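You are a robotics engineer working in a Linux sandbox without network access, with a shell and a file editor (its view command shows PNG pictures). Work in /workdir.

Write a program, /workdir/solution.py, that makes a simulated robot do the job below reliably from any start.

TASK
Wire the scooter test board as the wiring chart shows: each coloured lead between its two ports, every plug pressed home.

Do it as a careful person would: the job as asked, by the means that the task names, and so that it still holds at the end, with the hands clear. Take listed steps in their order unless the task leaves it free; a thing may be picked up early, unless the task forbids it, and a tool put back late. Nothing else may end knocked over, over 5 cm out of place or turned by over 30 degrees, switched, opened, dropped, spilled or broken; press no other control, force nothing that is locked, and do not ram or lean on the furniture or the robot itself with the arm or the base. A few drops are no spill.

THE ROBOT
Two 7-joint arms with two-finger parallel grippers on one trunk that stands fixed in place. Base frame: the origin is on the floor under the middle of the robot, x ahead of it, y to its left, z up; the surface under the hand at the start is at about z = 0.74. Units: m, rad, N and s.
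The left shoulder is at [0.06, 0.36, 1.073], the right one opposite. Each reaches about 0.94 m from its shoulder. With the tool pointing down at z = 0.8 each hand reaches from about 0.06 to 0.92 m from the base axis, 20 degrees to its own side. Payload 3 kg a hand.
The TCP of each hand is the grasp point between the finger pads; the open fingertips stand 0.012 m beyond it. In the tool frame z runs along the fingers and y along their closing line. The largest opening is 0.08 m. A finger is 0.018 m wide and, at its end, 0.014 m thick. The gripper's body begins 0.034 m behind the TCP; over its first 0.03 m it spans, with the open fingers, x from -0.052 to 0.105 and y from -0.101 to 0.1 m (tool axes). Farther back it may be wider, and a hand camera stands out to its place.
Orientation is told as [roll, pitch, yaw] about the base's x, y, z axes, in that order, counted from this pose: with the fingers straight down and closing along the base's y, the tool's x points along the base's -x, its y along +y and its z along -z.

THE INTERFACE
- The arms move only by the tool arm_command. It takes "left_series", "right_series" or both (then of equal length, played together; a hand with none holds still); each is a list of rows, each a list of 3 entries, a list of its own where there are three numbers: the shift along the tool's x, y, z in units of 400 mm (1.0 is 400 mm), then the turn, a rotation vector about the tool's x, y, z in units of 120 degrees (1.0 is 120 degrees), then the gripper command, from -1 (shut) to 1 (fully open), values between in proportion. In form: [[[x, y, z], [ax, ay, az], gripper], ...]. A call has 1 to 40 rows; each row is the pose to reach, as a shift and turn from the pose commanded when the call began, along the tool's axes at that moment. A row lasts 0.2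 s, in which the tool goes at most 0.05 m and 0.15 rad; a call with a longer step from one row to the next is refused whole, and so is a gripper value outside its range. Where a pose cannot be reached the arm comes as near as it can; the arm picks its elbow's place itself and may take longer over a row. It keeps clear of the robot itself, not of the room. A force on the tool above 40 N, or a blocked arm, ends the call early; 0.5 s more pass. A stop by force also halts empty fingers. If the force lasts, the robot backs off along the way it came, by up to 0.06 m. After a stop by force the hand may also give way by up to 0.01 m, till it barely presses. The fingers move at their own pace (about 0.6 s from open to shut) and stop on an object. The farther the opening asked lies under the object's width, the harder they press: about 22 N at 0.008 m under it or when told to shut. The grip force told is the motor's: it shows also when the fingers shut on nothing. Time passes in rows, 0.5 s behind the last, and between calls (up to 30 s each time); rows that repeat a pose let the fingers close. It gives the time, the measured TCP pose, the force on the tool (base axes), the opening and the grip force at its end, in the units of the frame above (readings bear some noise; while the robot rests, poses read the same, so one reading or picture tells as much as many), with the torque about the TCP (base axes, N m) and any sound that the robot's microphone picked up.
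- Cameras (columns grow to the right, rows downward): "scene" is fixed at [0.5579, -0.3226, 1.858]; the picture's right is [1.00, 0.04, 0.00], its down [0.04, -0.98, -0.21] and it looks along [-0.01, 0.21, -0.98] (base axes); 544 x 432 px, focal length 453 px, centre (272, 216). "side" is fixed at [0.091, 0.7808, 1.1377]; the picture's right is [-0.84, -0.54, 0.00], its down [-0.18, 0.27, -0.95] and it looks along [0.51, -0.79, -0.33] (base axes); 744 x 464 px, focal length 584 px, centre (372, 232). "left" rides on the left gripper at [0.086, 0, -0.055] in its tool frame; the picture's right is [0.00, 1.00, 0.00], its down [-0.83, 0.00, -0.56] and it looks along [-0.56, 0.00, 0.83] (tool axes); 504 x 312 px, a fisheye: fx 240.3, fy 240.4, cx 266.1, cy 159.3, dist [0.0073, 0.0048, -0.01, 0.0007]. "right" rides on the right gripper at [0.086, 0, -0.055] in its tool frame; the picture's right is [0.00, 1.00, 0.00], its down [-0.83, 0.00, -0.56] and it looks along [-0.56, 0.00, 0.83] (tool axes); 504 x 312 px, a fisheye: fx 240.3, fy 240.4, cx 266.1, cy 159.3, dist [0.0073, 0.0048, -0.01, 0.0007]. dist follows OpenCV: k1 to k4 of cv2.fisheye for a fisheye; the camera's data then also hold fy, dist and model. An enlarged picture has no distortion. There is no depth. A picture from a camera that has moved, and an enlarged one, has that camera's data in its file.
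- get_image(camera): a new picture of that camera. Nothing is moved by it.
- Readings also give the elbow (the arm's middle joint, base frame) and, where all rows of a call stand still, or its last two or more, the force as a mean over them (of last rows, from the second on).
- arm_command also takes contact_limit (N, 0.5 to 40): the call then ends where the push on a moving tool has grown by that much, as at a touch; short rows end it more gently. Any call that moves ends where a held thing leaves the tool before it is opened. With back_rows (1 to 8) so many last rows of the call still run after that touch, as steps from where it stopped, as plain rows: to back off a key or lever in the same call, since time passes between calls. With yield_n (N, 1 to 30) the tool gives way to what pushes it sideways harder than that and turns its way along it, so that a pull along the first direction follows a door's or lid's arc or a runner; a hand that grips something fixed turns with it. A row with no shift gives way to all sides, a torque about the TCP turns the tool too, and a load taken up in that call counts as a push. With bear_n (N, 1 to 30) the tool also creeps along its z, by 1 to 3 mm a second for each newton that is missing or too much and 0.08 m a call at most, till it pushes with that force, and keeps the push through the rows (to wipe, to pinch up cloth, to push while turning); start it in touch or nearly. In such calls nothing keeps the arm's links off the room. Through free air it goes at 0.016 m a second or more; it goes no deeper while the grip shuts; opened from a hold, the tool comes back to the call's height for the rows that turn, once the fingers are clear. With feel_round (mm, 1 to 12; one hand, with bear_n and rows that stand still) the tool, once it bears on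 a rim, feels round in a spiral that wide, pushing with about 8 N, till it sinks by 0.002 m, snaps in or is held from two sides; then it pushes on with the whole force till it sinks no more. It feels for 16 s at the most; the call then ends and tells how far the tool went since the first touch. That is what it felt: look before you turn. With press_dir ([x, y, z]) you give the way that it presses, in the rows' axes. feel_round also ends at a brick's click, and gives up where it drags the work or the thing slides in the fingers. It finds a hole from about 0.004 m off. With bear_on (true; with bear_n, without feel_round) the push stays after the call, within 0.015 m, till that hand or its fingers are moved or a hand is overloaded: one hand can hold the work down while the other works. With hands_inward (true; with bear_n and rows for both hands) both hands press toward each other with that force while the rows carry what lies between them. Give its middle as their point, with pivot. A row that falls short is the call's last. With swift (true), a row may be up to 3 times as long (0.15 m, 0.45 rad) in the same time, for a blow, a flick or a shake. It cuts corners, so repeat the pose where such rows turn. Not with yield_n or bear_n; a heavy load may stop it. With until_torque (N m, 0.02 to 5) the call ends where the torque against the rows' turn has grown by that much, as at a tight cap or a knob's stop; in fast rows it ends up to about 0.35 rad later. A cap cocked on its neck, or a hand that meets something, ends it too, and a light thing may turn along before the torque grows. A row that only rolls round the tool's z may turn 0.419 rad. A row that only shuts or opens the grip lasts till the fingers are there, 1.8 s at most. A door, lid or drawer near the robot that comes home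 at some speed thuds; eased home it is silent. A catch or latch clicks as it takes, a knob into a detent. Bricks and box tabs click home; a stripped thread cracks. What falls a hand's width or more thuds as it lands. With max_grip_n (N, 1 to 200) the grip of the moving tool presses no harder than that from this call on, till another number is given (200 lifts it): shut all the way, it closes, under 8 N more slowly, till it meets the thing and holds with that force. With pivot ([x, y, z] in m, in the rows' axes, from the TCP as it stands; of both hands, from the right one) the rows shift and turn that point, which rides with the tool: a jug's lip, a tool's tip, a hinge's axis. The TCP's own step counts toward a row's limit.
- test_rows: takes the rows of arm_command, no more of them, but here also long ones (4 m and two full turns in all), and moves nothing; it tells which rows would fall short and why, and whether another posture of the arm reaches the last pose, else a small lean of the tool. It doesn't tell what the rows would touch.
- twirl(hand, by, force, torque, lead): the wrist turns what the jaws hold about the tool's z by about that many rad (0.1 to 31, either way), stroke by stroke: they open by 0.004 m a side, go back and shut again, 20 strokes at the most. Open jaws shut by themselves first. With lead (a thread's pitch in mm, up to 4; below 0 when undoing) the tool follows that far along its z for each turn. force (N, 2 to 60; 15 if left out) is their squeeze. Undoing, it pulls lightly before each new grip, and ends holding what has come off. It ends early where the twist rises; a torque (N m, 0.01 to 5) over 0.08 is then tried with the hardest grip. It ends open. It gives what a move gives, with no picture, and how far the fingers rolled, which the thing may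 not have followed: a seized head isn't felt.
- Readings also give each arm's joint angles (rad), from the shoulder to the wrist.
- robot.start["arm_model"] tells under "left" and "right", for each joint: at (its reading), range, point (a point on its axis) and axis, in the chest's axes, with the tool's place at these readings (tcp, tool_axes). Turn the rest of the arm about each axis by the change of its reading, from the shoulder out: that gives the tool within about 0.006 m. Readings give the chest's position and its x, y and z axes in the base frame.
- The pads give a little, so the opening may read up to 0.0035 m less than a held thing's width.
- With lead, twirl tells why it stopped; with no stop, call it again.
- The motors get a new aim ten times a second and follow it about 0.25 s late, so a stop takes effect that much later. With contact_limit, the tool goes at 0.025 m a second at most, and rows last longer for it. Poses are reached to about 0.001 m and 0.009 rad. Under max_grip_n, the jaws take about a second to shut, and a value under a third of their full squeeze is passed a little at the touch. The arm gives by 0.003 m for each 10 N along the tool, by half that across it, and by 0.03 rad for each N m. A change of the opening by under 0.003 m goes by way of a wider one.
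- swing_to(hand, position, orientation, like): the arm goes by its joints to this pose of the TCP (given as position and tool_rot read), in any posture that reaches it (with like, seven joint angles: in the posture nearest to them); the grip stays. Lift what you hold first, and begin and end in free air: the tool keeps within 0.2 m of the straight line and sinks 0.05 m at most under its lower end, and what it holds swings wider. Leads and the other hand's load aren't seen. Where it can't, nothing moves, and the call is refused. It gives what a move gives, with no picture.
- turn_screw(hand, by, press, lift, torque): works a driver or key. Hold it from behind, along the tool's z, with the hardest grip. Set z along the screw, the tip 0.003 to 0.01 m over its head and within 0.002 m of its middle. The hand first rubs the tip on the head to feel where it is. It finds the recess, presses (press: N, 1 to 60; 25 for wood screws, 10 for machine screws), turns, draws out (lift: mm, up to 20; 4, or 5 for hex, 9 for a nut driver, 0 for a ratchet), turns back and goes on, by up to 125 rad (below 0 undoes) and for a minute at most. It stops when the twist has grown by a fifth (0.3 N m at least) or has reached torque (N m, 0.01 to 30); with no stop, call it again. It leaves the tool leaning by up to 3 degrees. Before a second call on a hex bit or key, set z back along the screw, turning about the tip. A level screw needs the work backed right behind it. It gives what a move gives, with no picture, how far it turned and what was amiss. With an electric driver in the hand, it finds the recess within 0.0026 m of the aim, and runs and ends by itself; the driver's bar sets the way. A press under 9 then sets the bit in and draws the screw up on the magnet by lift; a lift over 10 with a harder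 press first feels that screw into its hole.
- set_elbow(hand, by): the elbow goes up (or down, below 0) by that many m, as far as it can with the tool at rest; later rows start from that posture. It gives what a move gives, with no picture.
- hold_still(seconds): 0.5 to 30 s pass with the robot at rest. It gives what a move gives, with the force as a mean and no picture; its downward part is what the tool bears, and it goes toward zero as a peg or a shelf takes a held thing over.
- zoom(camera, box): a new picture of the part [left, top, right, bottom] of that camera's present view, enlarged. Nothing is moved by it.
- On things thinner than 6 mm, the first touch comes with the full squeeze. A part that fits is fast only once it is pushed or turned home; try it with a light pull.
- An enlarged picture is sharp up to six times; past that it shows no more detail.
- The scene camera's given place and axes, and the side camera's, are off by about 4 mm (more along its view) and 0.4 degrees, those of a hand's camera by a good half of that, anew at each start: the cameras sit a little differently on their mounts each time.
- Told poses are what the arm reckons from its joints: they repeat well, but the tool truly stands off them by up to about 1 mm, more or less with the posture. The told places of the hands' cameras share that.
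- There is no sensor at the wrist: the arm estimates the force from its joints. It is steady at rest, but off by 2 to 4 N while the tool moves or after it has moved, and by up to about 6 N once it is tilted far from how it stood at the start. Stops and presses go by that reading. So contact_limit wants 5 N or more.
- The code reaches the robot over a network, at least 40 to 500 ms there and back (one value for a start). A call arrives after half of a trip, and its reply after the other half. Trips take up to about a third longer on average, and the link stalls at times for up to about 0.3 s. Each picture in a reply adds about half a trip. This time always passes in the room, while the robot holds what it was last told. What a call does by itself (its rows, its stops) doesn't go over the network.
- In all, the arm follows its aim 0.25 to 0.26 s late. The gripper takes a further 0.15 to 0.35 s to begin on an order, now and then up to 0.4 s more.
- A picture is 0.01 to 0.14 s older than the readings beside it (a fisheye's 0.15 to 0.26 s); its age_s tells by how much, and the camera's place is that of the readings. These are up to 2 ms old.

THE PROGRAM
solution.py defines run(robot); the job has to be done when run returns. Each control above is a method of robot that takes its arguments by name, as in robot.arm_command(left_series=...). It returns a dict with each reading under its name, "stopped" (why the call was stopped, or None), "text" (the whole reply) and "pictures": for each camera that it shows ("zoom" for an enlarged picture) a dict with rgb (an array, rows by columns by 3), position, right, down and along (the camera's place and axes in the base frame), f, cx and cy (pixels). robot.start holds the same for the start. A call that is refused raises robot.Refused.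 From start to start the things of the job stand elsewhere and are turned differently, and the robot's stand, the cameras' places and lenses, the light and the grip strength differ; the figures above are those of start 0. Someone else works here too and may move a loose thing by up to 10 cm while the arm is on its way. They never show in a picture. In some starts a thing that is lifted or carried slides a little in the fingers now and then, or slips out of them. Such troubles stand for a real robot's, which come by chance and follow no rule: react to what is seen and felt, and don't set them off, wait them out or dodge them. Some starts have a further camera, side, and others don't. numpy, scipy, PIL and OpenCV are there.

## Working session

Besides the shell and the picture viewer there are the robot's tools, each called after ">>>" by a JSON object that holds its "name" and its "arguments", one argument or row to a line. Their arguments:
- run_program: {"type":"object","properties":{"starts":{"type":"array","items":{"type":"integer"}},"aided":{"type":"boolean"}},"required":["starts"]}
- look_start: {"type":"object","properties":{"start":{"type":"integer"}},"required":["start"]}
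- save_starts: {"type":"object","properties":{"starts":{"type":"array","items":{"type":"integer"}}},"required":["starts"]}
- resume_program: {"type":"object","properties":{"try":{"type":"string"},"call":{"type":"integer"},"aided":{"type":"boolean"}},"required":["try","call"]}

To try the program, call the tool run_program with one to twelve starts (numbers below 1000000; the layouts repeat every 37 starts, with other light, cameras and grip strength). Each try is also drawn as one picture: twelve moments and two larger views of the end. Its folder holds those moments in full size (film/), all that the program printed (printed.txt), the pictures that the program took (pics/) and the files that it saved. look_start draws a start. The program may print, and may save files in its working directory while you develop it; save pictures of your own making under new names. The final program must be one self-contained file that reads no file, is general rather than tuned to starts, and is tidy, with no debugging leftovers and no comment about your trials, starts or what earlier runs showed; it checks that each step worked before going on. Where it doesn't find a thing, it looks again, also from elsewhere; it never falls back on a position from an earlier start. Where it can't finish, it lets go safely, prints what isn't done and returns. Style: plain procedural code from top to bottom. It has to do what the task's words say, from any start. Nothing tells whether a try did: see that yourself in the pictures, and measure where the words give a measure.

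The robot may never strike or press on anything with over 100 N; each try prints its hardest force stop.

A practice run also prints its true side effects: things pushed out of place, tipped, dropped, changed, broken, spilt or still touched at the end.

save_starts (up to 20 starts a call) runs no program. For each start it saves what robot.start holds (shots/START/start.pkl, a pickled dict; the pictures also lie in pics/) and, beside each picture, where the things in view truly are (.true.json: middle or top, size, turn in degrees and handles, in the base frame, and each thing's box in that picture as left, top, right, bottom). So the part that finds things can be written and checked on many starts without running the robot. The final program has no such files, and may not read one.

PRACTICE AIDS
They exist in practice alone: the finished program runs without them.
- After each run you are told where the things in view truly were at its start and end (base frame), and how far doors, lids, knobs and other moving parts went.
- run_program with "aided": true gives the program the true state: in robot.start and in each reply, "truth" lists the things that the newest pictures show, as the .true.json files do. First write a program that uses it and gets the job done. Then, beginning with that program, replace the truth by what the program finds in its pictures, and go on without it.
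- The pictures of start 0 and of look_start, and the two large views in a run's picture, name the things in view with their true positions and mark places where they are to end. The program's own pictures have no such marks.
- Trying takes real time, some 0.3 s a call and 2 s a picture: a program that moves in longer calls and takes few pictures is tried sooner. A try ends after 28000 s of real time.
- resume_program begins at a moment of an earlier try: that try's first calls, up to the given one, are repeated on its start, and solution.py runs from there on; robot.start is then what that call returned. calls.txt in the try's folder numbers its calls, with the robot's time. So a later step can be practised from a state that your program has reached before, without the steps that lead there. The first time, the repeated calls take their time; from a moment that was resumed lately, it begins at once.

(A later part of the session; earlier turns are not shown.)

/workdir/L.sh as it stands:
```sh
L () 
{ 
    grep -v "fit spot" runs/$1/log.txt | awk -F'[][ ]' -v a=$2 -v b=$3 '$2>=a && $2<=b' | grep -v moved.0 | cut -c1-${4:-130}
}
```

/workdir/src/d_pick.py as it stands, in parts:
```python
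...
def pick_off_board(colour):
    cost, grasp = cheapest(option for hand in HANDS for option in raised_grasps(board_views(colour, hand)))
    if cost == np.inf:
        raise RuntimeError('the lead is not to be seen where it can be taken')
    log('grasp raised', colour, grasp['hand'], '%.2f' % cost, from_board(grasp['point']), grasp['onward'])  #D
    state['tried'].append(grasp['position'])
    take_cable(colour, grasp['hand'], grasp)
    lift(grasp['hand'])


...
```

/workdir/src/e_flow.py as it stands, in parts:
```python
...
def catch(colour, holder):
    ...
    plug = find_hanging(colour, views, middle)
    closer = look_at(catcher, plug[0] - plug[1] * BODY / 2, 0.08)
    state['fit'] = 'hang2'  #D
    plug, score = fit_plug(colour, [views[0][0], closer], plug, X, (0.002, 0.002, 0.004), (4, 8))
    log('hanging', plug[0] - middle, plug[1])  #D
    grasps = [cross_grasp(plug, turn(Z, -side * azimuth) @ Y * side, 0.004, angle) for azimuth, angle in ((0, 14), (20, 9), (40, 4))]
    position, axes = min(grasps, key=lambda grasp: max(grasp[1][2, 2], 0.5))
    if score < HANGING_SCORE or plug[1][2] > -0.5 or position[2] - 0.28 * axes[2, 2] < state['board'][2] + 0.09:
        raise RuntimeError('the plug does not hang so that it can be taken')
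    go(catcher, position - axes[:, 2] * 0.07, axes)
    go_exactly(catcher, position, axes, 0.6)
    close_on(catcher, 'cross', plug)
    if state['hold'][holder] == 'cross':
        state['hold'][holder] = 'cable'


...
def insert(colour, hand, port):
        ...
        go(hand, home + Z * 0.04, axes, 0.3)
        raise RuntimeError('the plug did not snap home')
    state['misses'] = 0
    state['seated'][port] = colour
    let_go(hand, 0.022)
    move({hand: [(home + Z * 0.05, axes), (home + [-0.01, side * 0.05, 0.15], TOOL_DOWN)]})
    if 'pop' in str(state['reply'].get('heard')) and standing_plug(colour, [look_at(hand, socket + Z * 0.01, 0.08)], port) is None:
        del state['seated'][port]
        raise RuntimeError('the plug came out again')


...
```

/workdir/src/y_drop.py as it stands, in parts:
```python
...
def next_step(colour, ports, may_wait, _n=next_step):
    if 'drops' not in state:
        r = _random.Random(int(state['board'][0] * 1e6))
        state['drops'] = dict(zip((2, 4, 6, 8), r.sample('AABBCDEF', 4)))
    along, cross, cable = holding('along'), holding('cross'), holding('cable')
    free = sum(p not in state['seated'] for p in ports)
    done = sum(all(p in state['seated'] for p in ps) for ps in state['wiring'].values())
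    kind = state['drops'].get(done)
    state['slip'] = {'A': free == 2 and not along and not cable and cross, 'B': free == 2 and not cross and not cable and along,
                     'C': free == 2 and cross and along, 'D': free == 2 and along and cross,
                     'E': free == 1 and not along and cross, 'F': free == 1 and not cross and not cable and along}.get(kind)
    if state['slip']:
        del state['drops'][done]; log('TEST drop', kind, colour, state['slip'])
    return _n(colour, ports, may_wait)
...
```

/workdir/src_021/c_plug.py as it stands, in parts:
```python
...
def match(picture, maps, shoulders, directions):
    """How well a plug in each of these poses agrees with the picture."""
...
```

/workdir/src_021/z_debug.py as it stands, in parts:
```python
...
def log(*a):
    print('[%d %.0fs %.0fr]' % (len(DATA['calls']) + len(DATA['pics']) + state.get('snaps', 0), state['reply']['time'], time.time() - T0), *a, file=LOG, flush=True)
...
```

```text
truly, at the start (base frame, m): orange patch lead middle [0.673, 0.219, 0.743]; orange plug middle [0.526, 0.221, 0.746], turned -91.0 degrees; orange plug middle [0.821, 0.217, 0.746], turned -91.0 degrees; yellow patch lead middle [0.712, 0.287, 0.743]; yellow plug middle [0.565, 0.291, 0.746], turned -92.0 degrees; yellow plug middle [0.859, 0.282, 0.746], turned -91.0 degrees; purple patch lead middle [0.638, 0.313, 0.743]; purple plug middle [0.491, 0.323, 0.746], turned -95.0 degrees; purple plug middle [0.785, 0.309, 0.746], turned -91.0 degrees; brown patch lead middle [0.654, 0.361, 0.743]; brown plug middle [0.507, 0.358, 0.746], turned -89.0 degrees; brown plug middle [0.801, 0.365, 0.746], turned -89.0 degrees; black patch lead middle [0.697, 0.413, 0.743]; black plug middle [0.551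, 0.428, 0.746], turned -96.0 degrees; black plug middle [0.844, 0.399, 0.746], turned -96.0 degrees; green patch lead middle [0.668, -0.268, 0.743]
truly, at the end (base frame, m): orange patch lead middle [0.694, -0.143, 0.814]; orange plug middle [0.653, -0.164, 0.777], turned -88.0 degrees; orange plug middle [0.652, -0.112, 0.777], turned -101.0 degrees; yellow patch lead middle [0.664, 0.151, 0.805]; yellow plug middle [0.598, 0.152, 0.777], turned -81.0 degrees; yellow plug middle [0.652, 0.161, 0.777], turned -95.0 degrees; purple patch lead middle [0.627, -0.058, 0.832]; purple plug middle [0.598, -0.121, 0.777], turned 64.0 degrees; purple plug middle [0.598, -0.032, 0.777], turned 162.0 degrees; brown patch lead middle [0.693, 0.04, 0.808]; brown plug middle [0.652, -0.001, 0.777], turned -86.0 degrees; brown plug middle [0.652, 0.086, 0.777], turned -102.0 degrees; black patch lead middle [0.666, -0.13, 0.821]; black plug middle [0.598, -0.158, 0.777], turned -87.0 degrees; black plug middle [0.652, -0.076, 0.777], turned -101.0 degrees; green patch lead middle [0.652, -0.141, 0.812]
next_step: test slip
next_step: test slip
next_step: the plug does not sit well along the fingers
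next_step: test slip
next_step: test slip
next_step: the lead is not to be seen where it can be taken
All leads are wired.

start 49: the program ran to its end; ended at 2984 s after 1838 calls; force stops 0; side effects: tb blue lead a on the floor; tb blue lead b on the floor; picture: runs/022_start49/film.png
truly, at the start (base frame, m): orange patch lead middle [0.612, 0.189, 0.743]; orange plug middle [0.464, 0.192, 0.746], turned -91.0 degrees; orange plug middle [0.759, 0.187, 0.746], turned -91.0 degrees; yellow patch lead middle [0.605, 0.235, 0.743]; yellow plug middle [0.458, 0.239, 0.746], turned -92.0 degrees; yellow plug middle [0.752, 0.23, 0.746], turned -92.0 degrees; purple patch lead middle [0.607, 0.283, 0.743]; purple plug middle [0.46, 0.283, 0.746], turned -90.0 degrees; purple plug middle [0.754, 0.282, 0.746], turned -90.0 degrees; brown patch lead middle [0.614, 0.316, 0.743]; brown plug middle [0.466, 0.316, 0.746], turned -90.0 degrees; brown plug middle [0.761, 0.316, 0.746], turned -90.0 degrees; black patch lead middle [0.626, 0.374, 0.743]; black plug middle [0.479, 0.377, 0.746], turned -91.0 degrees; black plug middle [0.773, 0.37, 0.746], turned -91.0 degrees; green patch lead middle [0.606, -0.326, 0.743]
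truly, at the end (base frame, m): orange patch lead middle [0.642, -0.194, 0.808]; orange plug middle [0.602, -0.214, 0.777], turned -86.0 degrees; orange plug middle [0.602, -0.163, 0.777], turned -99.0 degrees; yellow patch lead middle [0.618, 0.102, 0.803]; yellow plug middle [0.548, 0.102, 0.777], turned -92.0 degrees; yellow plug middle [0.602, 0.111, 0.777], turned -16.0 degrees; purple patch lead middle [0.587, -0.13, 0.824]; purple plug middle [0.548, -0.171, 0.777], turned -92.0 degrees; purple plug middle [0.548, -0.082, 0.777], turned -98.0 degrees; brown patch lead middle [0.644, -0.015, 0.815]; brown plug middle [0.603, -0.052, 0.777], turned -98.0 degrees; brown plug middle [0.602, 0.036, 0.777], turned -94.0 degrees; black patch lead middle [0.599, -0.174, 0.806]; black plug middle [0.548, -0.208, 0.777], turned -142.0 degrees; black plug middle [0.603, -0.126, 0.777], turned -89.0 degrees; green patch lead middle [0.609, -0.179, 0.82]
next_step: test slip
next_step: test slip
next_step: test slip
next_step: the lead is not to be seen where it can be taken
next_step: the lead is not to be seen where it can be taken
next_step: the lead is not to be seen where it can be taken
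next_step: the lead is not to be seen where it can be taken
next_step: the lead is not to be seen where it can be taken
next_step: the lead is not to be seen where it can be taken
next_step: the lead is not to be seen where it can be taken
next_step: the lead is not to be seen where it can be taken
next_step: the lead is not to be seen where it can be taken
next_step: the lead is not to be seen where it can be taken
next_step: the lead is not to be seen where it can be taken
next_step: the lead is not to be seen where it can be taken
next_step: the lead is not to be seen where it can be taken
next_step: the lead is not to be seen where it can be taken
next_step: the lead is not to be seen where it can be taken
next_step: the lead is not to be seen where it can be taken
next_step: the lead is not to be seen where it can be taken
next_step: the lead is not to be seen where it can be taken
next_step: the lead is not to be seen where it can be taken
next_step: the lead is not to be seen where it can be taken
next_step: the lead is not to be seen where it can be taken
next_step: the lead is not to be seen where it can be taken
next_step: the lead is not to be seen where it can be taken
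next_step: the lead is not to be seen where it can be taken
next_step: the lead is not to be seen where it can be taken
next_step: the lead is not to be seen where it can be taken
next_step: the lead is not to be seen where it can be taken
next_step: the lead is not to be seen where it can be taken
next_step: the lead is not to be seen where it can be taken
Not done: these leads are not home in both ports: blue

start 53: the program ran to its end; ended at 3074 s after 1858 calls; force stops 0; side effects: none; picture: runs/022_start53/film.png
truly, at the start (base frame, m): orange patch lead middle [0.734, 0.175, 0.743]; orange plug middle [0.587, 0.16, 0.746], turned -84.0 degrees; orange plug middle [0.88, 0.19, 0.746], turned -84.0 degrees; yellow patch lead middle [0.738, 0.221, 0.743]; yellow plug middle [0.591, 0.218, 0.746], turned -89.0 degrees; yellow plug middle [0.885, 0.224, 0.746], turned -89.0 degrees; purple patch lead middle [0.713, 0.273, 0.743]; purple plug middle [0.566, 0.262, 0.746], turned -86.0 degrees; purple plug middle [0.86, 0.284, 0.746], turned -86.0 degrees; brown patch lead middle [0.701, 0.329, 0.743]; brown plug middle [0.554, 0.335, 0.746], turned -92.0 degrees; brown plug middle [0.848, 0.322, 0.746], turned -92.0 degrees; black patch lead middle [0.739, 0.407, 0.743]; black plug middle [0.595, 0.38, 0.746], turned -79.0 degrees; black plug middle [0.884, 0.435, 0.746], turned -79.0 degrees; green patch lead middle [0.708, -0.321, 0.743]
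truly, at the end (base frame, m): orange patch lead middle [0.745, -0.195, 0.805]; orange plug middle [0.703, -0.213, 0.777], turned -90.0 degrees; orange plug middle [0.702, -0.163, 0.777], turned -97.0 degrees; yellow patch lead middle [0.711, 0.102, 0.791]; yellow plug middle [0.648, 0.102, 0.777], turned -79.0 degrees; yellow plug middle [0.702, 0.111, 0.777], turned -98.0 degrees; purple patch lead middle [0.515, -0.04, 0.719]; purple plug middle [0.479, -0.038, 0.588], turned 77.0 degrees; purple plug middle [0.62, -0.05, 0.787], turned 80.0 degrees; brown patch lead middle [0.744, -0.016, 0.806]; brown plug middle [0.702, -0.051, 0.777], turned -97.0 degrees; brown plug middle [0.702, 0.036, 0.777], turned -94.0 degrees; black patch lead middle [0.716, -0.18, 0.82]; black plug middle [0.647, -0.207, 0.777], turned -92.0 degrees; black plug middle [0.703, -0.126, 0.777], turned -100.0 degrees; green patch lead middle [0.702, -0.191, 0.809]
next_step: test slip
next_step: test slip
next_step: the plug did not snap home
next_step: test slip
next_step: test slip
next_step: the lead is not to be seen where it can be taken
next_step: the lead is not to be seen where it can be taken
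next_step: the lead is not to be seen where it can be taken
next_step: the lead is not to be seen where it can be taken
next_step: the lead is not to be seen where it can be taken
next_step: the lead is not to be seen where it can be taken
next_step: the lead is not to be seen where it can be taken
next_step: the lead is not to be seen where it can be taken
next_step: the lead is not to be seen where it can be taken
next_step: the lead is not to be seen where it can be taken
next_step: the lead is not to be seen where it can be taken
next_step: the lead is not to be seen where it can be taken
next_step: the lead is not to be seen where it can be taken
next_step: the lead is not to be seen where it can be taken
next_step: the lead is not to be seen where it can be taken
next_step: the lead is not to be seen where it can be taken
next_step: the lead is not to be seen where it can be taken
next_step: the lead is not to be seen where it can be taken
next_step: the lead is not to be seen where it can be taken
next_step: the lead is not to be seen where it can be taken
next_step: the lead is not to be seen where it can be taken
next_step: the lead is not to be seen where it can be taken
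next_step: the lead is not to be seen where it can be taken
next_step: the lead is not to be seen where it can be taken
next_step: the lead is not to be seen where it can be taken
next_step: the lead is not to be seen where it can be taken
next_step: the lead is not to be seen where it can be taken
next_step: the lead is not to be seen where it can be taken
next_step: the lead is not to be seen where it can be taken
Not done: these leads are not home in both ports: purple

start 62: the program ran to its end; ended at 1848 s after 1112 calls; force stops 3, the hardest at 43 N; side effects: none; picture: runs/022_start62/film.png
truly, at the start (base frame, m): orange patch lead middle [0.696, 0.279, 0.743]; orange plug middle [0.549, 0.287, 0.746], turned -93.0 degrees; orange plug middle [0.843, 0.27, 0.746], turned -93.0 degrees; yellow patch lead middle [0.702, 0.325, 0.743]; yellow plug middle [0.555, 0.337, 0.746], turned -95.0 degrees; yellow plug middle [0.849, 0.313, 0.746], turned -95.0 degrees; purple patch lead middle [0.65, 0.362, 0.743]; purple plug middle [0.504, 0.378, 0.746], turned -96.0 degrees; purple plug middle [0.797, 0.347, 0.746], turned -96.0 degrees; brown patch lead middle [0.65, 0.43, 0.743]; brown plug middle [0.503, 0.43, 0.746], turned -90.0 degrees; brown plug middle [0.797, 0.43, 0.746], turned -90.0 degrees; black patch lead middle [0.672, 0.501, 0.743]; black plug middle [0.525, 0.506, 0.746], turned -92.0 degrees; black plug middle [0.819, 0.495, 0.746], turned -92.0 degrees; green patch lead middle [0.66, -0.231, 0.743]
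truly, at the end (base frame, m): orange patch lead middle [0.695, -0.089, 0.805]; orange plug middle [0.652, -0.113, 0.777], turned -86.0 degrees; orange plug middle [0.652, -0.063, 0.777], turned -102.0 degrees; yellow patch lead middle [0.63, 0.216, 0.8]; yellow plug middle [0.598, 0.202, 0.777], turned 50.0 degrees; yellow plug middle [0.652, 0.21, 0.777], turned 64.0 degrees; purple patch lead middle [0.638, -0.032, 0.823]; purple plug middle [0.598, -0.071, 0.777], turned -94.0 degrees; purple plug middle [0.598, 0.018, 0.777], turned -96.0 degrees; brown patch lead middle [0.693, 0.099, 0.805]; brown plug middle [0.653, 0.048, 0.777], turned -83.0 degrees; brown plug middle [0.652, 0.137, 0.777], turned -92.0 degrees; black patch lead middle [0.663, -0.081, 0.825]; black plug middle [0.598, -0.109, 0.777], turned -89.0 degrees; black plug middle [0.652, -0.026, 0.777], turned -103.0 degrees; green patch lead middle [0.659, -0.088, 0.811]
next_step: test slip
next_step: the right hand has lost its hold
next_step: a move was stopped: stopped in row 18 (right hand): the force on the tool passed its limit at 40 N (the readings are from after the stop); the commanded pose is now the measured one
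next_step: a move was stopped: stopped in row 18 (right hand): the force on the tool passed its limit at 42 N (the readings are from after the stop); the commanded pose is now the measured one
next_step: a move was stopped: stopped in row 5 (right hand): the force on the tool passed its limit at 43 N (the readings are from after the stop); the commanded pose is now the measured one
next_step: test slip
next_step: test slip
next_step: test slip
next_step: the plug is no longer where it was seen
next_step: the plug is no longer where it was seen
All leads are wired.

start 63: the program ran to its end; ended at 2031 s after 1075 calls; force stops 0; side effects: none; picture: runs/022_start63/film.png
truly, at the start (base frame, m): orange patch lead middle [0.729, 0.293, 0.743]; orange plug middle [0.581, 0.292, 0.746], turned -90.0 degrees; orange plug middle [0.876, 0.294, 0.746], turned -90.0 degrees; yellow patch lead middle [0.714, 0.334, 0.743]; yellow plug middle [0.567, 0.34, 0.746], turned -92.0 degrees; yellow plug middle [0.861, 0.328, 0.746], turned -92.0 degrees; purple patch lead middle [0.725, 0.37, 0.743]; purple plug middle [0.578, 0.381, 0.746], turned -94.0 degrees; purple plug middle [0.871, 0.359, 0.746], turned -94.0 degrees; brown patch lead middle [0.746, 0.406, 0.743]; brown plug middle [0.599, 0.414, 0.746], turned -93.0 degrees; brown plug middle [0.893, 0.398, 0.746], turned -93.0 degrees; black patch lead middle [0.704, 0.467, 0.743]; black plug middle [0.557, 0.466, 0.746], turned -90.0 degrees; black plug middle [0.851, 0.468, 0.746], turned -90.0 degrees; green patch lead middle [0.757, -0.218, 0.743]
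truly, at the end (base frame, m): orange patch lead middle [0.745, -0.09, 0.808]; orange plug middle [0.702, -0.113, 0.777], turned -82.0 degrees; orange plug middle [0.703, -0.063, 0.777], turned -97.0 degrees; yellow patch lead middle [0.715, 0.201, 0.804]; yellow plug middle [0.649, 0.202, 0.778], turned -77.0 degrees; yellow plug middle [0.703, 0.211, 0.777], turned -99.0 degrees; purple patch lead middle [0.679, -0.023, 0.794]; purple plug middle [0.649, -0.07, 0.778], turned -97.0 degrees; purple plug middle [0.648, 0.018, 0.777], turned -151.0 degrees; brown patch lead middle [0.741, 0.104, 0.807]; brown plug middle [0.703, 0.048, 0.777], turned -75.0 degrees; brown plug middle [0.702, 0.136, 0.777], turned -98.0 degrees; black patch lead middle [0.695, -0.07, 0.791]; black plug middle [0.649, -0.109, 0.777], turned -81.0 degrees; black plug middle [0.703, -0.025, 0.777], turned -152.0 degrees; green patch lead middle [0.704, -0.088, 0.803]
next_step: test slip
next_step: test slip
next_step: the cable is no longer where it was seen
next_step: the left hand closed to 0.0000 m, which is not a cross hold
next_step: the cable is no longer where it was seen
next_step: the plug does not sit well across the fingers
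next_step: test slip
next_step: test slip
All leads are wired.

start 65: the program ran to its end; ended at 2858 s after 2020 calls; force stops 2, the hardest at 46 N; side effects: none; picture: runs/022_start65/film.png
truly, at the start (base frame, m): orange patch lead middle [0.653, 0.18, 0.743]; orange plug middle [0.505, 0.181, 0.746], turned -90.0 degrees; orange plug middle [0.8, 0.18, 0.746], turned -90.0 degrees; yellow patch lead middle [0.623, 0.226, 0.743]; yellow plug middle [0.476, 0.225, 0.746], turned -90.0 degrees; yellow plug middle [0.771, 0.227, 0.746], turned -90.0 degrees; purple patch lead middle [0.643, 0.273, 0.743]; purple plug middle [0.496, 0.281, 0.746], turned -93.0 degrees; purple plug middle [0.79, 0.265, 0.746], turned -93.0 degrees; brown patch lead middle [0.644, 0.327, 0.743]; brown plug middle [0.497, 0.332, 0.746], turned -92.0 degrees; brown plug middle [0.791, 0.322, 0.746], turned -92.0 degrees; black patch lead middle [0.609, 0.384, 0.743]; black plug middle [0.463, 0.365, 0.746], turned -82.0 degrees; black plug middle [0.755, 0.404, 0.746], turned -82.0 degrees; green patch lead middle [0.612, -0.334, 0.743]
truly, at the end (base frame, m): orange patch lead middle [0.645, -0.191, 0.807]; orange plug middle [0.603, -0.214, 0.777], turned -82.0 degrees; orange plug middle [0.602, -0.163, 0.777], turned -100.0 degrees; yellow patch lead middle [0.609, 0.09, 0.825]; yellow plug middle [0.548, 0.102, 0.777], turned -85.0 degrees; yellow plug middle [0.602, 0.11, 0.777], turned -100.0 degrees; purple patch lead middle [0.59, -0.128, 0.822]; purple plug middle [0.548, -0.171, 0.777], turned -78.0 degrees; purple plug middle [0.549, -0.082, 0.777], turned -102.0 degrees; brown patch lead middle [0.644, -0.014, 0.814]; brown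 plug middle [0.602, -0.052, 0.777], turned -95.0 degrees; brown plug middle [0.602, 0.037, 0.777], turned -93.0 degrees; black patch lead middle [0.614, -0.183, 0.822]; black plug middle [0.548, -0.207, 0.777], turned -83.0 degrees; black plug middle [0.602, -0.126, 0.777], turned -102.0 degrees; green patch lead middle [0.61, -0.182, 0.82]
next_step: test slip
next_step: test slip
next_step: the left hand closed to 0.0000 m, which is not a cable hold
next_step: the left hand closed to 0.0000 m, which is not a cable hold
next_step: the right hand closed to 0.0000 m, which is not a cable hold
next_step: the cable is no longer where it was seen
next_step: test slip
next_step: the left hand closed to 0.0000 m, which is not a cable hold
next_step: the left hand closed to 0.0000 m, which is not a cable hold
next_step: the left hand closed to 0.0000 m, which is not a cable hold
next_step: the right hand closed to 0.0000 m, which is not a cable hold
next_step: a move was stopped: stopped in row 8 (left hand): the force on the tool passed its limit at 46 N (the readings are from after the stop); the commanded pose is now the measured one
next_step: test slip
next_step: the left hand closed to 0.0000 m, which is not a cross hold
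next_step: the cable is no longer where it was seen
next_step: the fingers met something on the way down
next_step: the cable is no longer where it was seen
next_step: the cable is no longer where it was seen
next_step: the left hand closed to 0.0000 m, which is not a cable hold
next_step: the right hand closed to 0.0000 m, which is not a cable hold
next_step: the cable is no longer where it was seen
next_step: the right hand closed to 0.0000 m, which is not a cable hold
next_step: the left hand closed to 0.0000 m, which is not a cable hold
next_step: the cable is no longer where it was seen
next_step: the cable is no longer where it was seen
next_step: the left hand closed to 0.0000 m, which is not a cable hold
next_step: the right hand closed to 0.0000 m, which is not a cable hold
next_step: the left hand closed to 0.0000 m, which is not a cable hold
next_step: the right hand closed to 0.0000 m, which is not a cable hold
next_step: the left hand closed to 0.0000 m, which is not a cable hold
next_step: the left hand closed to 0.0000 m, which is not a cable hold
next_step: the right hand closed to 0.0000 m, which is not a cable hold
Not done: these leads are not home in both ports: white

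start 68: the program ran to its end; ended at 4553 s after 2841 calls; force stops 0; side effects: tb blue lead a on the floor; tb blue lead b on the floor; picture: runs/022_start68/film.png
truly, at the start (base frame, m): orange patch lead middle [0.695, 0.184, 0.743]; orange plug middle [0.548, 0.192, 0.746], turned -93.0 degrees; orange plug middle [0.842, 0.177, 0.746], turned -93.0 degrees; yellow patch lead middle [0.688, 0.231, 0.743]; yellow plug middle [0.541, 0.226, 0.746], turned -88.0 degrees; yellow plug middle [0.835, 0.235, 0.746], turned -88.0 degrees; purple patch lead middle [0.695, 0.264, 0.743]; purple plug middle [0.549, 0.27, 0.746], turned -98.0 degrees; purple plug middle [0.842, 0.278, 0.746], turned -82.0 degrees; brown patch lead middle [0.758, 0.269, 0.744]; brown plug middle [0.619, 0.315, 0.746], turned -113.0 degrees; brown plug middle [0.904, 0.246, 0.746], turned -95.0 degrees; black patch lead middle [0.695, 0.387, 0.743]; black plug middle [0.548, 0.378, 0.746], turned -86.0 degrees; black plug middle [0.841, 0.398, 0.746], turned -86.0 degrees; green patch lead middle [0.685, -0.294, 0.743]
truly, at the end (base frame, m): orange patch lead middle [0.745, -0.19, 0.808]; orange plug middle [0.702, -0.213, 0.777], turned -87.0 degrees; orange plug middle [0.703, -0.163, 0.777], turned -100.0 degrees; yellow patch lead middle [0.715, 0.102, 0.803]; yellow plug middle [0.649, 0.103, 0.777], turned -80.0 degrees; yellow plug middle [0.703, 0.111, 0.777], turned -99.0 degrees; purple patch lead middle [0.691, -0.128, 0.821]; purple plug middle [0.649, -0.171, 0.777], turned -82.0 degrees; purple plug middle [0.649, -0.081, 0.777], turned -101.0 degrees; brown patch lead middle [0.746, -0.013, 0.811]; brown plug middle [0.703, -0.051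, 0.777], turned -99.0 degrees; brown plug middle [0.703, 0.036, 0.777], turned -88.0 degrees; black patch lead middle [0.697, -0.167, 0.79]; black plug middle [0.649, -0.209, 0.777], turned -78.0 degrees; black plug middle [0.703, -0.126, 0.777], turned -165.0 degrees; green patch lead middle [0.711, -0.182, 0.82]
ken
next_step: the lead is not to be seen where it can be taken
next_step: the lead is not to be seen where it can be taken
next_step: the lead is not to be seen where it can be taken
next_step: the lead is not to be seen where it can be taken
next_step: the lead is not to be seen where it can be taken
next_step: the lead is not to be seen where it can be taken
next_step: the lead is not to be seen where it can be taken
next_step: the lead is not to be seen where it can be taken
next_step: the lead is not to be seen where it can be taken
next_step: the lead is not to be seen where it can be taken
next_step: the lead is not to be seen where it can be taken
next_step: the lead is not to be seen where it can be taken
next_step: the lead is not to be seen where it can be taken
next_step: the lead is not to be seen where it can be taken
next_step: the lead is not to be seen where it can be taken
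next_step: the lead is not to be seen where it can be taken
next_step: the lead is not to be seen where it can be taken
next_step: the lead is not to be seen where it can be taken
next_step: the lead is not to be seen where it can be taken
next_step: the lead is not to be seen where it can be taken
next_step: the lead is not to be seen where it can be taken
next_step: the lead is not to be seen where it can be taken
next_step: the lead is not to be seen where it can be taken
next_step: the lead is not to be seen where it can be taken
next_step: the lead is not to be seen where it can be taken
next_step: the lead is not to be seen where it can be taken
next_step: the lead is not to be seen where it can be taken
next_step: the lead is not to be seen where it can be taken
next_step: the lead is not to be seen where it can be taken
next_step: the lead is not to be seen where it can be taken
next_step: the lead is not to be seen where it can be taken
next_step: the lead is not to be seen where it can be taken
next_step: the lead is not to be seen where it can be taken
next_step: the cable is no longer where it was seen
next_step: the lead is not to be seen where it can be taken
next_step: the lead is not to be seen where it can be taken
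next_step: the cable is no longer where it was seen
next_step: the lead is not to be seen where it can be taken
next_step: the lead is not to be seen where it can be taken
next_step: the lead is not to be seen where it can be taken
next_step: the cable is no longer where it was seen
Not done: these leads are not home in both ports: red, blue

start 78: the program ran to its end; ended at 2892 s after 1796 calls; force stops 1, the hardest at 40 N; side effects: tb blue lead a on the floor; picture: runs/022_start78/film.png
truly, at the start (base frame, m): orange patch lead middle [0.758, 0.233, 0.743]; orange plug middle [0.611, 0.221, 0.746], turned -85.0 degrees; orange plug middle [0.904, 0.244, 0.746], turned -85.0 degrees; yellow patch lead middle [0.713, 0.253, 0.743]; yellow plug middle [0.568, 0.239, 0.746], turned -90.0 degrees; yellow plug middle [0.854, 0.294, 0.754], turned -66.0 degrees; purple patch lead middle [0.739, 0.294, 0.743]; purple plug middle [0.592, 0.291, 0.746], turned -89.0 degrees; purple plug middle [0.886, 0.299, 0.746], turned -88.0 degrees; brown patch lead middle [0.75, 0.351, 0.743]; brown plug middle [0.603, 0.363, 0.746], turned -94.0 degrees; brown plug middle [0.897, 0.34, 0.746], turned -94.0 degrees; black patch lead middle [0.759, 0.436, 0.743]; black plug middle [0.613, 0.447, 0.746], turned -94.0 degrees; black plug middle [0.906, 0.426, 0.746], turned -94.0 degrees; green patch lead middle [0.715, -0.27, 0.743]
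truly, at the end (base frame, m): orange patch lead middle [0.713, -0.127, 0.789]; orange plug middle [0.702, -0.164, 0.777], turned -79.0 degrees; orange plug middle [0.702, -0.113, 0.779], turned -151.0 degrees; yellow patch lead middle [0.713, 0.151, 0.794]; yellow plug middle [0.648, 0.152, 0.777], turned -83.0 degrees; yellow plug middle [0.702, 0.161, 0.777], turned -93.0 degrees; purple patch lead middle [0.691, -0.081, 0.815]; purple plug middle [0.648, -0.121, 0.777], turned -89.0 degrees; purple plug middle [0.648, -0.032, 0.777], turned -98.0 degrees; brown patch lead middle [0.742, 0.048, 0.804]; brown plug middle [0.703, -0.002, 0.777], turned -79.0 degrees; brown plug middle [0.702, 0.087, 0.777], turned -92.0 degrees; black patch lead middle [0.7, -0.112, 0.791]; black plug middle [0.648, -0.159, 0.777], turned -81.0 degrees; black plug middle [0.702, -0.076, 0.777], turned -170.0 degrees; green patch lead middle [0.708, -0.131, 0.802]
next_step: test slip
next_step: the plug did not snap home
next_step: test slip
next_step: test slip
next_step: the left hand closed to 0.0000 m, which is not a along hold
next_step: the plug does not sit well across the fingers
next_step: the plug did not snap home
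next_step: the plug did not snap home
next_step: the fingers met something on the way down
next_step: the fingers met something on the way down
next_step: no plug is seen hanging
next_step: no plug is seen hanging
next_step: no plug is seen hanging
put_aside: a move was stopped: stopped in row 18 (left hand): the held thing left the tool; the commanded pose is now the measured one
next_step: the lead is not to be seen where it can be taken
next_step: the lead is not to be seen where it can be taken
next_step: the lead is not to be seen where it can be taken
next_step: the lead is not to be seen where it can be taken
next_step: the lead is not to be seen where it can be taken
next_step: the lead is not to be seen where it can be taken
next_step: the lead is not to be seen where it can be taken
next_step: the lead is not to be seen where it can be taken
next_step: the lead is not to be seen where it can be taken
next_step: the lead is not to be seen where it can be taken
next_step: the lead is not to be seen where it can be taken
next_step: the lead is not to be seen where it can be taken
next_step: the lead is not to be seen where it can be taken
next_step: the lead is not to be seen where it can be taken
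next_step: the lead is not to be seen where it can be taken
next_step: the lead is not to be seen where it can be taken
next_step: the lead is not to be seen where it can be taken
next_step: the lead is not to be seen where it can be taken
next_step: the lead is not to be seen where it can be taken
next_step: the lead is not to be seen where it can be taken
Not done: these leads are not home in both ports: blue

start 96: the program ran to its end; ended at 2268 s after 1415 calls; force stops 1, the hardest at 61 N; side effects: none; picture: runs/022_start96/film.png
truly, at the start (base frame, m): orange patch lead middle [0.63, 0.275, 0.743]; orange plug middle [0.482, 0.273, 0.746], turned -89.0 degrees; orange plug middle [0.777, 0.277, 0.746], turned -89.0 degrees; yellow patch lead middle [0.589, 0.314, 0.743]; yellow plug middle [0.442, 0.315, 0.746], turned -91.0 degrees; yellow plug middle [0.736, 0.313, 0.746], turned -91.0 degrees; purple patch lead middle [0.589, 0.367, 0.743]; purple plug middle [0.442, 0.377, 0.746], turned -94.0 degrees; purple plug middle [0.736, 0.357, 0.746], turned -94.0 degrees; brown patch lead middle [0.653, 0.422, 0.743]; brown plug middle [0.507, 0.434, 0.746], turned -94.0 degrees; brown plug middle [0.8, 0.411, 0.746], turned -94.0 degrees; black patch lead middle [0.644, 0.479, 0.743]; black plug middle [0.497, 0.487, 0.746], turned -93.0 degrees; black plug middle [0.791, 0.472, 0.746], turned -93.0 degrees; green patch lead middle [0.605, -0.221, 0.743]
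truly, at the end (base frame, m): orange patch lead middle [0.642, -0.092, 0.801]; orange plug middle [0.602, -0.114, 0.777], turned -84.0 degrees; orange plug middle [0.602, -0.063, 0.777], turned -100.0 degrees; yellow patch lead middle [0.59, 0.178, 0.796]; yellow plug middle [0.548, 0.202, 0.777], turned 49.0 degrees; yellow plug middle [0.602, 0.211, 0.777], turned -85.0 degrees; purple patch lead middle [0.581, -0.032, 0.805]; purple plug middle [0.548, -0.071, 0.777], turned 154.0 degrees; purple plug middle [0.548, 0.018, 0.777], turned 167.0 degrees; brown patch lead middle [0.642, 0.092, 0.799]; brown plug middle [0.602, 0.048, 0.777], turned -81.0 degrees; brown plug middle [0.602, 0.136, 0.777], turned -101.0 degrees; black patch lead middle [0.598, -0.066, 0.789]; black plug middle [0.548, -0.109, 0.777], turned -83.0 degrees; black plug middle [0.602, -0.027, 0.777], turned -161.0 degrees; green patch lead middle [0.612, -0.08, 0.813]
next_step: test slip
next_step: test slip
next_step: test slip
next_step: test slip
next_step: the left hand does not reach its aim
next_step: the left hand does not reach its aim
next_step: the left hand closed to 0.0000 m, which is not a cross hold
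next_step: a move was stopped: stopped in row 12 (right hand): the force on the tool passed its limit at 61 N (the readings are from after the stop) (hand on the other arm); the commanded pose is now the measured one
put_aside: row 1 steps farther than a row can; nothing moved
next_step: the left hand does not reach its aim
next_step: the left hand does not reach its aim
next_step: the left hand does not reach its aim
next_step: the left hand does not reach its aim
next_step: the left hand does not reach its aim
next_step: a move was stopped: stopped in row 1 (left hand): the held thing left the tool; the commanded pose is now the measured one
next_step: the left hand has lost its hold
next_step: a move was stopped: stopped in row 3 (left hand): the held thing left the tool; the commanded pose is now the measured one
next_step: the plug does not sit well along the fingers
next_step: the left hand does not reach its aim
All leads are wired.
```

```bash
cd /workdir && cat > rs.py <<'E'
# rs.py NNN : per forced drop, what followed
import sys,glob,re
for f in sorted(glob.glob(f'runs/{sys.argv[1]}_*/log.txt')):
    out=[];cur=None
    for l in open(f):
        m=re.match(r'\[(\d+) (\d+)s \d+r\] (.*)',l)
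        if not m: continue
        c,t,x=m.groups()
        if x.startswith('TEST drop'): w=x.split(); out.append(f'\n   {w[2]} {w[3]} @{c}/{t}s:'); cur=w[3]
        elif x.startswith('grasp raised'): out.append('R'+x.split()[2][:2]+x.split()[4])
        elif x.startswith('grasp') and x.split()[1]==cur: out.append('G'+x.split()[3])
        elif x.startswith('unplug'): out.append('U')
        elif x.startswith('insert') and 'snap' in x and cur: out.append('+')
        elif x.startswith('MISHAP') and 'test slip' not in x:
            for k,v in (('not to be seen','.'),('cable is no longer','?c'),('plug is no longer','?p'),('not a cable','0c'),('not a cross','0x'),('not a along','0a'),('met something','met'),('reach its aim','aim'),('snap','nosnap'),('seen hanging','nohang'),('does not hang','badhang'),('along the','badalong'),('across the','badcross'),('limit','FORCE'),('blocked','BLOCK'),('left the tool','lost'),('lost its','lost'),('came out','pop')):
                if k in x: out.append(v); break
            else: out.append(x[:30])
    s=' '.join(out); s=re.sub(r'(\. ){3,}','... ',s)
    print(f[9:16],'\n'.join(l[:330] for l in s.split('\n')))
E
python3 rs.py 022
```

```text
start38 
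   A blue @202/390s: G0.05 + + + + 
   D white @377/729s: + + + + 
   C green @547/1066s: badalong aim + + + + + 
   F purple @748/1445s: U aim aim aim aim G2.38 nosnap nosnap nosnap badalong badcross G0.09 nosnap + pop badcross nohang nohang G0.08 nohang nohang badhang nohang nohang G0.93 aim aim badhang badhang nohang G2.90 badhang badhang badcross BLOCK BLOCK aim
start39 
   E blue @220/408s: U + + + + 
   B white @373/696s: Rwh5.05 ?c G0.04 0x Rwh6.21 0x nohang 0x + + G0.42 ?p Rwh4.55 0c G7.82 met Rwh6.53 0c G9.98 met + + 
   A red @844/1569s: Rre3.48 + + + + 
   B white @1070/2001s: Rwh7.04 met Rwh8.00 0c Rwh7.58 ?c Rwh8.65 0c Rwh8.82 met Rwh9.92 0c Rwh10.69 met Rwh10.43 0c Rwh11.67 ?c Rwh12.78 0c Rwh10.29 0c Rwh12.61 0c Rwh10.66 0c Rwh6.71 ?c Rwh14.23 ?c Rwh11.63 0c Rwh14.72 met Rwh11.41 ?c Rwh13.58 ?c
start40 
   A blue @181/278s: Rbl4.24 + + + + 
   A white @372/579s: Rwh4.50 0c Rwh4.43 lost 0x 0x + + G0.60 + + 
   D green @722/1107s: + + + + 
   B purple @866/1342s: Rpu1.75 lost FORCE FORCE FORCE G0.47 + +
start42 
   E blue @210/341s: U + + + + 
   C white @400/653s: badalong + + + + 
   A green @544/884s: Rgr4.34 + + + + 
   A purple @735/1187s: . Rpu3.99 + +
start49 
   A yellow @192/329s: Rye4.46 + + + + 
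   A black @391/680s: Rbl7.74 + + + + 
   B blue @640/1110s: ... + + + + ... .
start53 
   E blue @263/461s: U + + + + 
   D white @444/785s: nosnap + + + + 
   A green @586/1038s: Rgr4.50 + + + + 
   B purple @800/1409s: ... .
start62 
   A yellow @207/350s: Rye4.59 lost FORCE FORCE FORCE + + + + + 
   E green @505/850s: U + + + + 
   A red @690/1158s: + + + + Rre4.65 
   B red @995/1646s: G6.27 ?p G7.52 ?p G0.15 + +
start63 
   B blue @210/407s: Rbl2.44 + + + + 
   B white @441/835s: Rwh5.11 ?c G0.04 0x Rwh5.40 ?c Rwh5.02 + + + badcross U + + + 
   E green @838/1567s: U + + + + 
   D purple @1007/1892s: + +
start65 
   A blue @184/280s: G1.14 + + + + 
   A white @333/514s: Rwh6.35 0c Rwh7.02 0c Rwh7.73 0c G4.18 ?c + + + + 
   C red @718/1056s: + + + + 0c Rwh8.17 0c 0c Rwh7.49 0c Rwh6.24 FORCE 
   B white @1075/1589s: G0.10 0x Rwh7.69 ?c Rwh6.96 met Rwh8.87 ?c Rwh8.87 ?c Rwh9.29 0c Rwh8.83 0c Rwh8.90 ?c Rwh10.33 0c Rwh9.54 0c Rwh10.56 ?c Rwh8.17 ?c Rwh10.38 0c Rwh11.13 0c Rwh10.56 0c Rwh5.43 0c Rwh10.60 0c Rwh10.83 0c Rwh8.96 0c
start68 
   A blue @192/344s: ... + + ... + + + 
   F black @705/1182s: U aim aim + + + + 
   B red @903/1538s: . + + ... G3.03 ?c ... G6.89 ?c . . G11.92 ?c ... G9.44 ?c
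start78 
   D orange @268/431s: + nosnap + + + + 
   E black @467/766s: U + + + + 
   A blue @655/1098s: Rbl3.30 + 0a badcross U nosnap nosnap G1.34 met G3.06 met G2.80 nohang nohang nohang lost + + + + ... .
start96 
   B yellow @221/351s: Rye3.55 + + + + 
   D black @480/764s: + + + + + 
   F blue @698/1131s: U + + + + 
   C purple @865/1424s: aim aim 0x FORCE MISHAP purple row 1 steps fart Rpu3.40 aim aim aim aim aim G1.61 lost lost lost badalong aim G0.35 + +
```

```bash
cd /workdir && . L.sh; L 022_start62 225 262 260 | grep -v "spot"; echo; L 022_start96 865 935 250 | grep -v "spot\|fit hang"
```

```text
[241 405s 605r] grasp raised yellow left 4.59 [-0.033   0.1015  0.014 ] [1. 0. 0.]
[243 408s 609r] cable yellow 0.93 [-0.     -0.0005 -0.    ]
[246 414s 615r] down -0.0007 [1.3, 0.2, 1.7]
[248 419s 624r] step yellow {'left': 'cable', 'right': None} [0, 10]

[865 1424s 2479r] in hand left [-0.1272  4.1541] 103.7 deg 0.0122
[865 1424s 2479r] TEST drop C purple right
[865 1424s 2479r] step purple {'left': 'cross', 'right': 'along'} [14, 16]
[869 1434s 2497r] MISHAP purple test slip
[872 1437s 2504r] step purple {'left': 'cross', 'right': None} [14, 16]
[877 1443s 2518r] fit cross purple 0.83 [1.02 1.19 0.39] moved [-0.3 -1.6 -1.1] 2 deg err 1.9
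[877 1443s 2518r] in hand left [-0.4142  6.0833] 102.0 deg 0.0122
[879 1447s 2522r] in hand right [-0.0805 24.4261] -0.0 deg 0.0124
[881 1450s 2525r] step purple {'left': None, 'right': 'along'} [14, 16]
[890 1458s 2545r] hanging [ 0.0045 -0.0089  0.0075] [-0.0282 -0.5662 -0.8238]
[891 1463s 2551r]     None ['left hand out of reach, approached as far as the arm can: row 10 (row 10: joint 5 at its end (1 is at the shoulder); short by 0.005 m and 0.035 rad)'] ('left', [0.5128, 0.0258, 1.0648], [-0.4, 3.1, 2.7], 0.0502, [1.037, -
[892 1463s 2552r]     None ['left hand out of reach, approached as far as the arm can: row 1 (row 1: joint 5 at its end (1 is at the shoulder); short by 0.003 m and 0.017 rad)'] ('left', [0.5135, 0.0248, 1.0657], [0.5, 2.6, 3.0], 0.0502, [1.323, -0.1
[893 1464s 2554r]     None ['left hand out of reach, approached as far as the arm can: row 2 (row 2: joint 5 at its end (1 is at the shoulder); short by 0.01 m and 0.07 rad)'] ('left', [0.5166, 0.0216, 1.0646], [0.1, 3.4, 2.8], 0.0502, [1.878, -0.307
[894 1466s 2555r]     None ['left hand out of reach, approached as far as the arm can: row 2 (row 2: joint 5 at its end (1 is at the shoulder); short by 0.01 m and 0.07 rad)'] ('left', [0.5181, 0.0192, 1.0634], [-0.1, 2.9, 1.6], 0.0502, [1.955, -0.34
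[894 1466s 2555r] MISHAP purple the left hand does not reach its aim
[897 1468s 2560r] step purple {'left': None, 'right': 'along'} [14, 16]
[906 1480s 2582r]     None ['left hand out of reach, approached as far as the arm can: row 4 (row 4: joint 5, 6, 7 at its end (1 is at the shoulder); short by 0.019 m and 0.122 rad)'] ('left', [0.4888, 0.0938, 1.1189], [0.2, 1.8, 3.5], 0.0502, [2.054
[907 1480s 2583r]     None ['left hand out of reach, approached as far as the arm can: row 1'] ('left', [0.4887, 0.0939, 1.119], [-0.2, 1.5, 2.9], 0.0502, [2.053, -0.677, -1.346, 2.012, 2.836, -0.572, -3.646])
[907 1480s 2583r] elbow left [0.216, 0.486, 1.3309]
[908 1481s 2584r]     None ['left hand out of reach, approached as far as the arm can: row 1'] ('left', [0.4887, 0.0938, 1.119], [0.0, 0.9, 2.9], 0.0502, [2.053, -0.677, -1.346, 2.012, 2.836, -0.572, -3.646])
[908 1481s 2584r] elbow left [0.216, 0.486, 1.3309]
[909 1482s 2585r]     None ['left hand out of reach, approached as far as the arm can: row 1'] ('left', [0.4887, 0.0938, 1.119], [-0.1, 1.2, 3.3], 0.0502, [2.053, -0.677, -1.346, 2.012, 2.836, -0.572, -3.646])
[909 1482s 2585r] elbow left [0.216, 0.486, 1.3309]
[911 1482s 2589r] hanging [ 0.0266 -0.0032  0.0112] [-0.0016 -0.5243 -0.8515]
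[912 1486s 2594r]     None ['left hand out of reach, approached as far as the arm can: row 8 (row 8: joint 5 at its end (1 is at the shoulder); short by 0.012 m and 0.14 rad)'] ('left', [0.5076, 0.0331, 1.0732], [1.5, 2.7, 3.0], 0.0502, [1.054, -0.17
[913 1487s 2596r]     None ['left hand out of reach, approached as far as the arm can: row 1 (row 1: joint 5 at its end (1 is at the shoulder); short by 0.004 m and 0.017 rad)'] ('left', [0.5093, 0.0321, 1.0729], [0.1, 3.5, 3.0], 0.0502, [0.822, -0.1
[914 1488s 2598r]     None ['left hand out of reach, approached as far as the arm can: row 2 (row 2: joint 5 at its end (1 is at the shoulder); short by 0.011 m and 0.07 rad)'] ('left', [0.5131, 0.029, 1.0731], [0.0, 2.0, 4.5], 0.0502, [0.627, -0.133
[915 1489s 2599r]     None ['left hand out of reach, approached as far as the arm can: row 1 (row 1: joint 5 at its end (1 is at the shoulder); short by 0.003 m and 0.017 rad)'] ('left', [0.5139, 0.028, 1.0731], [0.2, 2.6, 4.2], 0.0502, [0.808, -0.12
[915 1489s 2599r] MISHAP purple the left hand does not reach its aim
[918 1492s 2604r] step purple {'left': None, 'right': 'along'} [14, 16]
[925 1500s 2620r]     None ['left hand out of reach, approached as far as the arm can: row 4 (row 4: joint 5, 6, 7 at its end (1 is at the shoulder); short by 0.019 m and 0.122 rad)'] ('left', [0.4891, 0.0939, 1.1189], [0.8, 1.9, 0.2], 0.0502, [2.053
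[926 1501s 2621r]     None ['left hand out of reach, approached as far as the arm can: row 1'] ('left', [0.489, 0.094, 1.1189], [0.5, 2.0, -0.1], 0.0502, [2.053, -0.681, -1.344, 2.012, 2.827, -0.572, -3.643])
[926 1501s 2621r] elbow left [0.2169, 0.4861, 1.33]
[927 1502s 2622r]     None ['left hand out of reach, approached as far as the arm can: row 1'] ('left', [0.489, 0.094, 1.1189], [1.0, 2.1, -0.1], 0.0502, [2.053, -0.681, -1.344, 2.012, 2.827, -0.572, -3.643])
[927 1502s 2622r] elbow left [0.2169, 0.4861, 1.33]
[928 1503s 2623r]     None ['left hand out of reach, approached as far as the arm can: row 1'] ('left', [0.489, 0.094, 1.1189], [0.7, 2.3, 0.1], 0.0502, [2.053, -0.681, -1.344, 2.012, 2.827, -0.572, -3.643])
[928 1503s 2623r] elbow left [0.2169, 0.4861, 1.33]
[930 1503s 2630r] hanging [ 0.0361 -0.0135  0.0102] [-0.085  -0.4732 -0.8768]
[931 1508s 2635r]     None ['left hand out of reach, approached as far as the arm can: row 9 (row 9: joint 5 at its end (1 is at the shoulder); short by 0.014 m and 0.122 rad)'] ('left', [0.5177, 0.0209, 1.0701], [2.0, 3.1, 2.1], 0.0502, [1.639, -0.1
[932 1509s 2636r]     None ['left hand out of reach, approached as far as the arm can: row 1 (row 1: joint 5 at its end (1 is at the shoulder); short by 0.003 m and 0.017 rad)'] ('left', [0.5206, 0.0178, 1.0703], [0.8, 2.8, 1.5], 0.0502, [1.876, -0.2
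[934 1513s 2642r] MISHAP purple the left hand closed to 0.0000 m, which is not a cross hold
```

```bash
cd /workdir && . L.sh; L 022_start38 748 800 250 | grep -v "spot\|fit hang"; echo; L 022_start65 1030 1074 230 | grep -v "spot\|fit hang" | tail -8
```

```text
[748 1445s 2267r] TEST drop F purple right
[748 1445s 2267r] step purple {'left': None, 'right': 'along'} [14]
[752 1455s 2279r] MISHAP purple test slip
[759 1465s 2287r] step purple {'left': None, 'right': None} [14]
[759 1465s 2287r] unplug 16
[763 1476s 2301r] in hand right [-0.6378 25.7217] -0.3 deg 0.0118
[764 1478s 2305r]     None ['heard: pop'] ('right', [0.5481, -0.1722, 0.8128], [-0.9, -0.8, -0.6], 0.0118, [0.73, 0.421, -0.33, 2.302, 0.304, 0.452, 0.155])
[765 1481s 2312r] step purple {'left': None, 'right': 'along'} [14, 16]
[773 1497s 2338r]     None ['left hand out of reach, approached as far as the arm can: row 1'] ('left', [0.5456, 0.0558, 1.12], [0.4, -0.9, 1.2], 0.0496, [1.075, -0.099, -0.675, 2.192, 0.993, 0.915, -1.778])
[773 1497s 2338r] elbow left [0.121, 0.356, 1.3939]
[775 1497s 2345r] hanging [0.0017 0.0014 0.0145] [-0.2184 -0.5447 -0.8097]
[776 1505s 2354r]     None ['left hand out of reach, approached as far as the arm can: row 10 (row 10: joint 5 at its end (1 is at the shoulder); short by 0.005 m and 0.087 rad)'] ('left', [0.5059, -0.02, 1.0762], [-0.9, -3.7, 3.5], 0.0496, [-0.782, 
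[777 1506s 2356r]     None ['left hand out of reach, approached as far as the arm can: row 1 (row 1: joint 5 at its end (1 is at the shoulder); short by 0.004 m and 0.017 rad)'] ('left', [0.506, -0.0207, 1.0761], [-0.5, -4.7, 4.6], 0.0496, [-0.737, -
[778 1508s 2358r]     None ['left hand out of reach, approached as far as the arm can: row 1 (row 1: joint 5 at its end (1 is at the shoulder); short by 0.005 m and 0.035 rad)'] ('left', [0.5067, -0.0212, 1.0764], [-1.8, -4.3, 3.5], 0.0496, [-0.73, -
[779 1509s 2359r]     None ['left hand out of reach, approached as far as the arm can: row 1 (row 1: joint 5 at its end (1 is at the shoulder); short by 0.005 m and 0.035 rad)'] ('left', [0.5076, -0.0214, 1.0765], [-1.8, -3.1, 4.7], 0.0496, [-0.728, 
[779 1509s 2359r] MISHAP purple the left hand does not reach its aim
[782 1513s 2365r] step purple {'left': None, 'right': 'along'} [14, 16]
[791 1524s 2389r] hanging [0.0248 0.0094 0.0167] [-0.03   -0.5863 -0.8095]
[792 1530s 2394r]     None ['left hand out of reach, approached as far as the arm can: row 10 (row 10: joint 5 at its end (1 is at the shoulder); short by 0.009 m and 0.122 rad)'] ('left', [0.5269, -0.0086, 1.0745], [0.4, -6.8, 7.2], 0.0496, [-0.798,
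[793 1530s 2396r]     None ['left hand out of reach, approached as far as the arm can: row 1 (row 1: joint 5 at its end (1 is at the shoulder); short by 0.004 m and 0.035 rad)'] ('left', [0.5276, -0.0091, 1.0744], [1.3, -4.7, 4.4], 0.0496, [-0.808, -
[794 1532s 2397r]     None ['left hand out of reach, approached as far as the arm can: row 1 (row 1: joint 5 at its end (1 is at the shoulder); short by 0.004 m and 0.035 rad)'] ('left', [0.5277, -0.0087, 1.0745], [0.6, -4.6, 7.4], 0.0496, [-0.801, -
[795 1533s 2399r]     None ['left hand out of reach, approached as far as the arm can: row 1 (row 1: joint 5 at its end (1 is at the shoulder); short by 0.004 m and 0.035 rad)'] ('left', [0.529, -0.009, 1.0754], [-0.3, -3.8, 4.8], 0.0496, [-0.806, -0
[795 1533s 2399r] MISHAP purple the left hand does not reach its aim
[798 1536s 2404r] step purple {'left': None, 'right': 'along'} [14, 16]

[1059 1559s 2594r] grasp white left 0.41 [ 0.0812  0.3065 -0.0091] 10 None 0.022
[1061 1566s 2602r] fit table white 1.22 [1.47 0.98] moved [ 0.6 -0.2 -0.6] 1 deg 
[1064 1572s 2606r] down 0.0002 [-0.7, -0.9, 0.7]
[1065 1573s 2608r] in hand left [-0.1313  8.2047] 99.8 deg 0.0118
[1066 1576s 2614r] step white {'left': 'cross', 'right': None} [1, 11]
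[1071 1582s 2629r] fit cross white 0.73 [0.89 0.44 0.98] moved [ 0.1 -2.   0.7] 4 deg 
[1071 1582s 2629r] in hand left [-2.0376  9.2245] 96.1 deg 0.0118
[1073 1586s 2634r] in hand right [ 0.5201 23.1299] 0.3 deg 0.012
```

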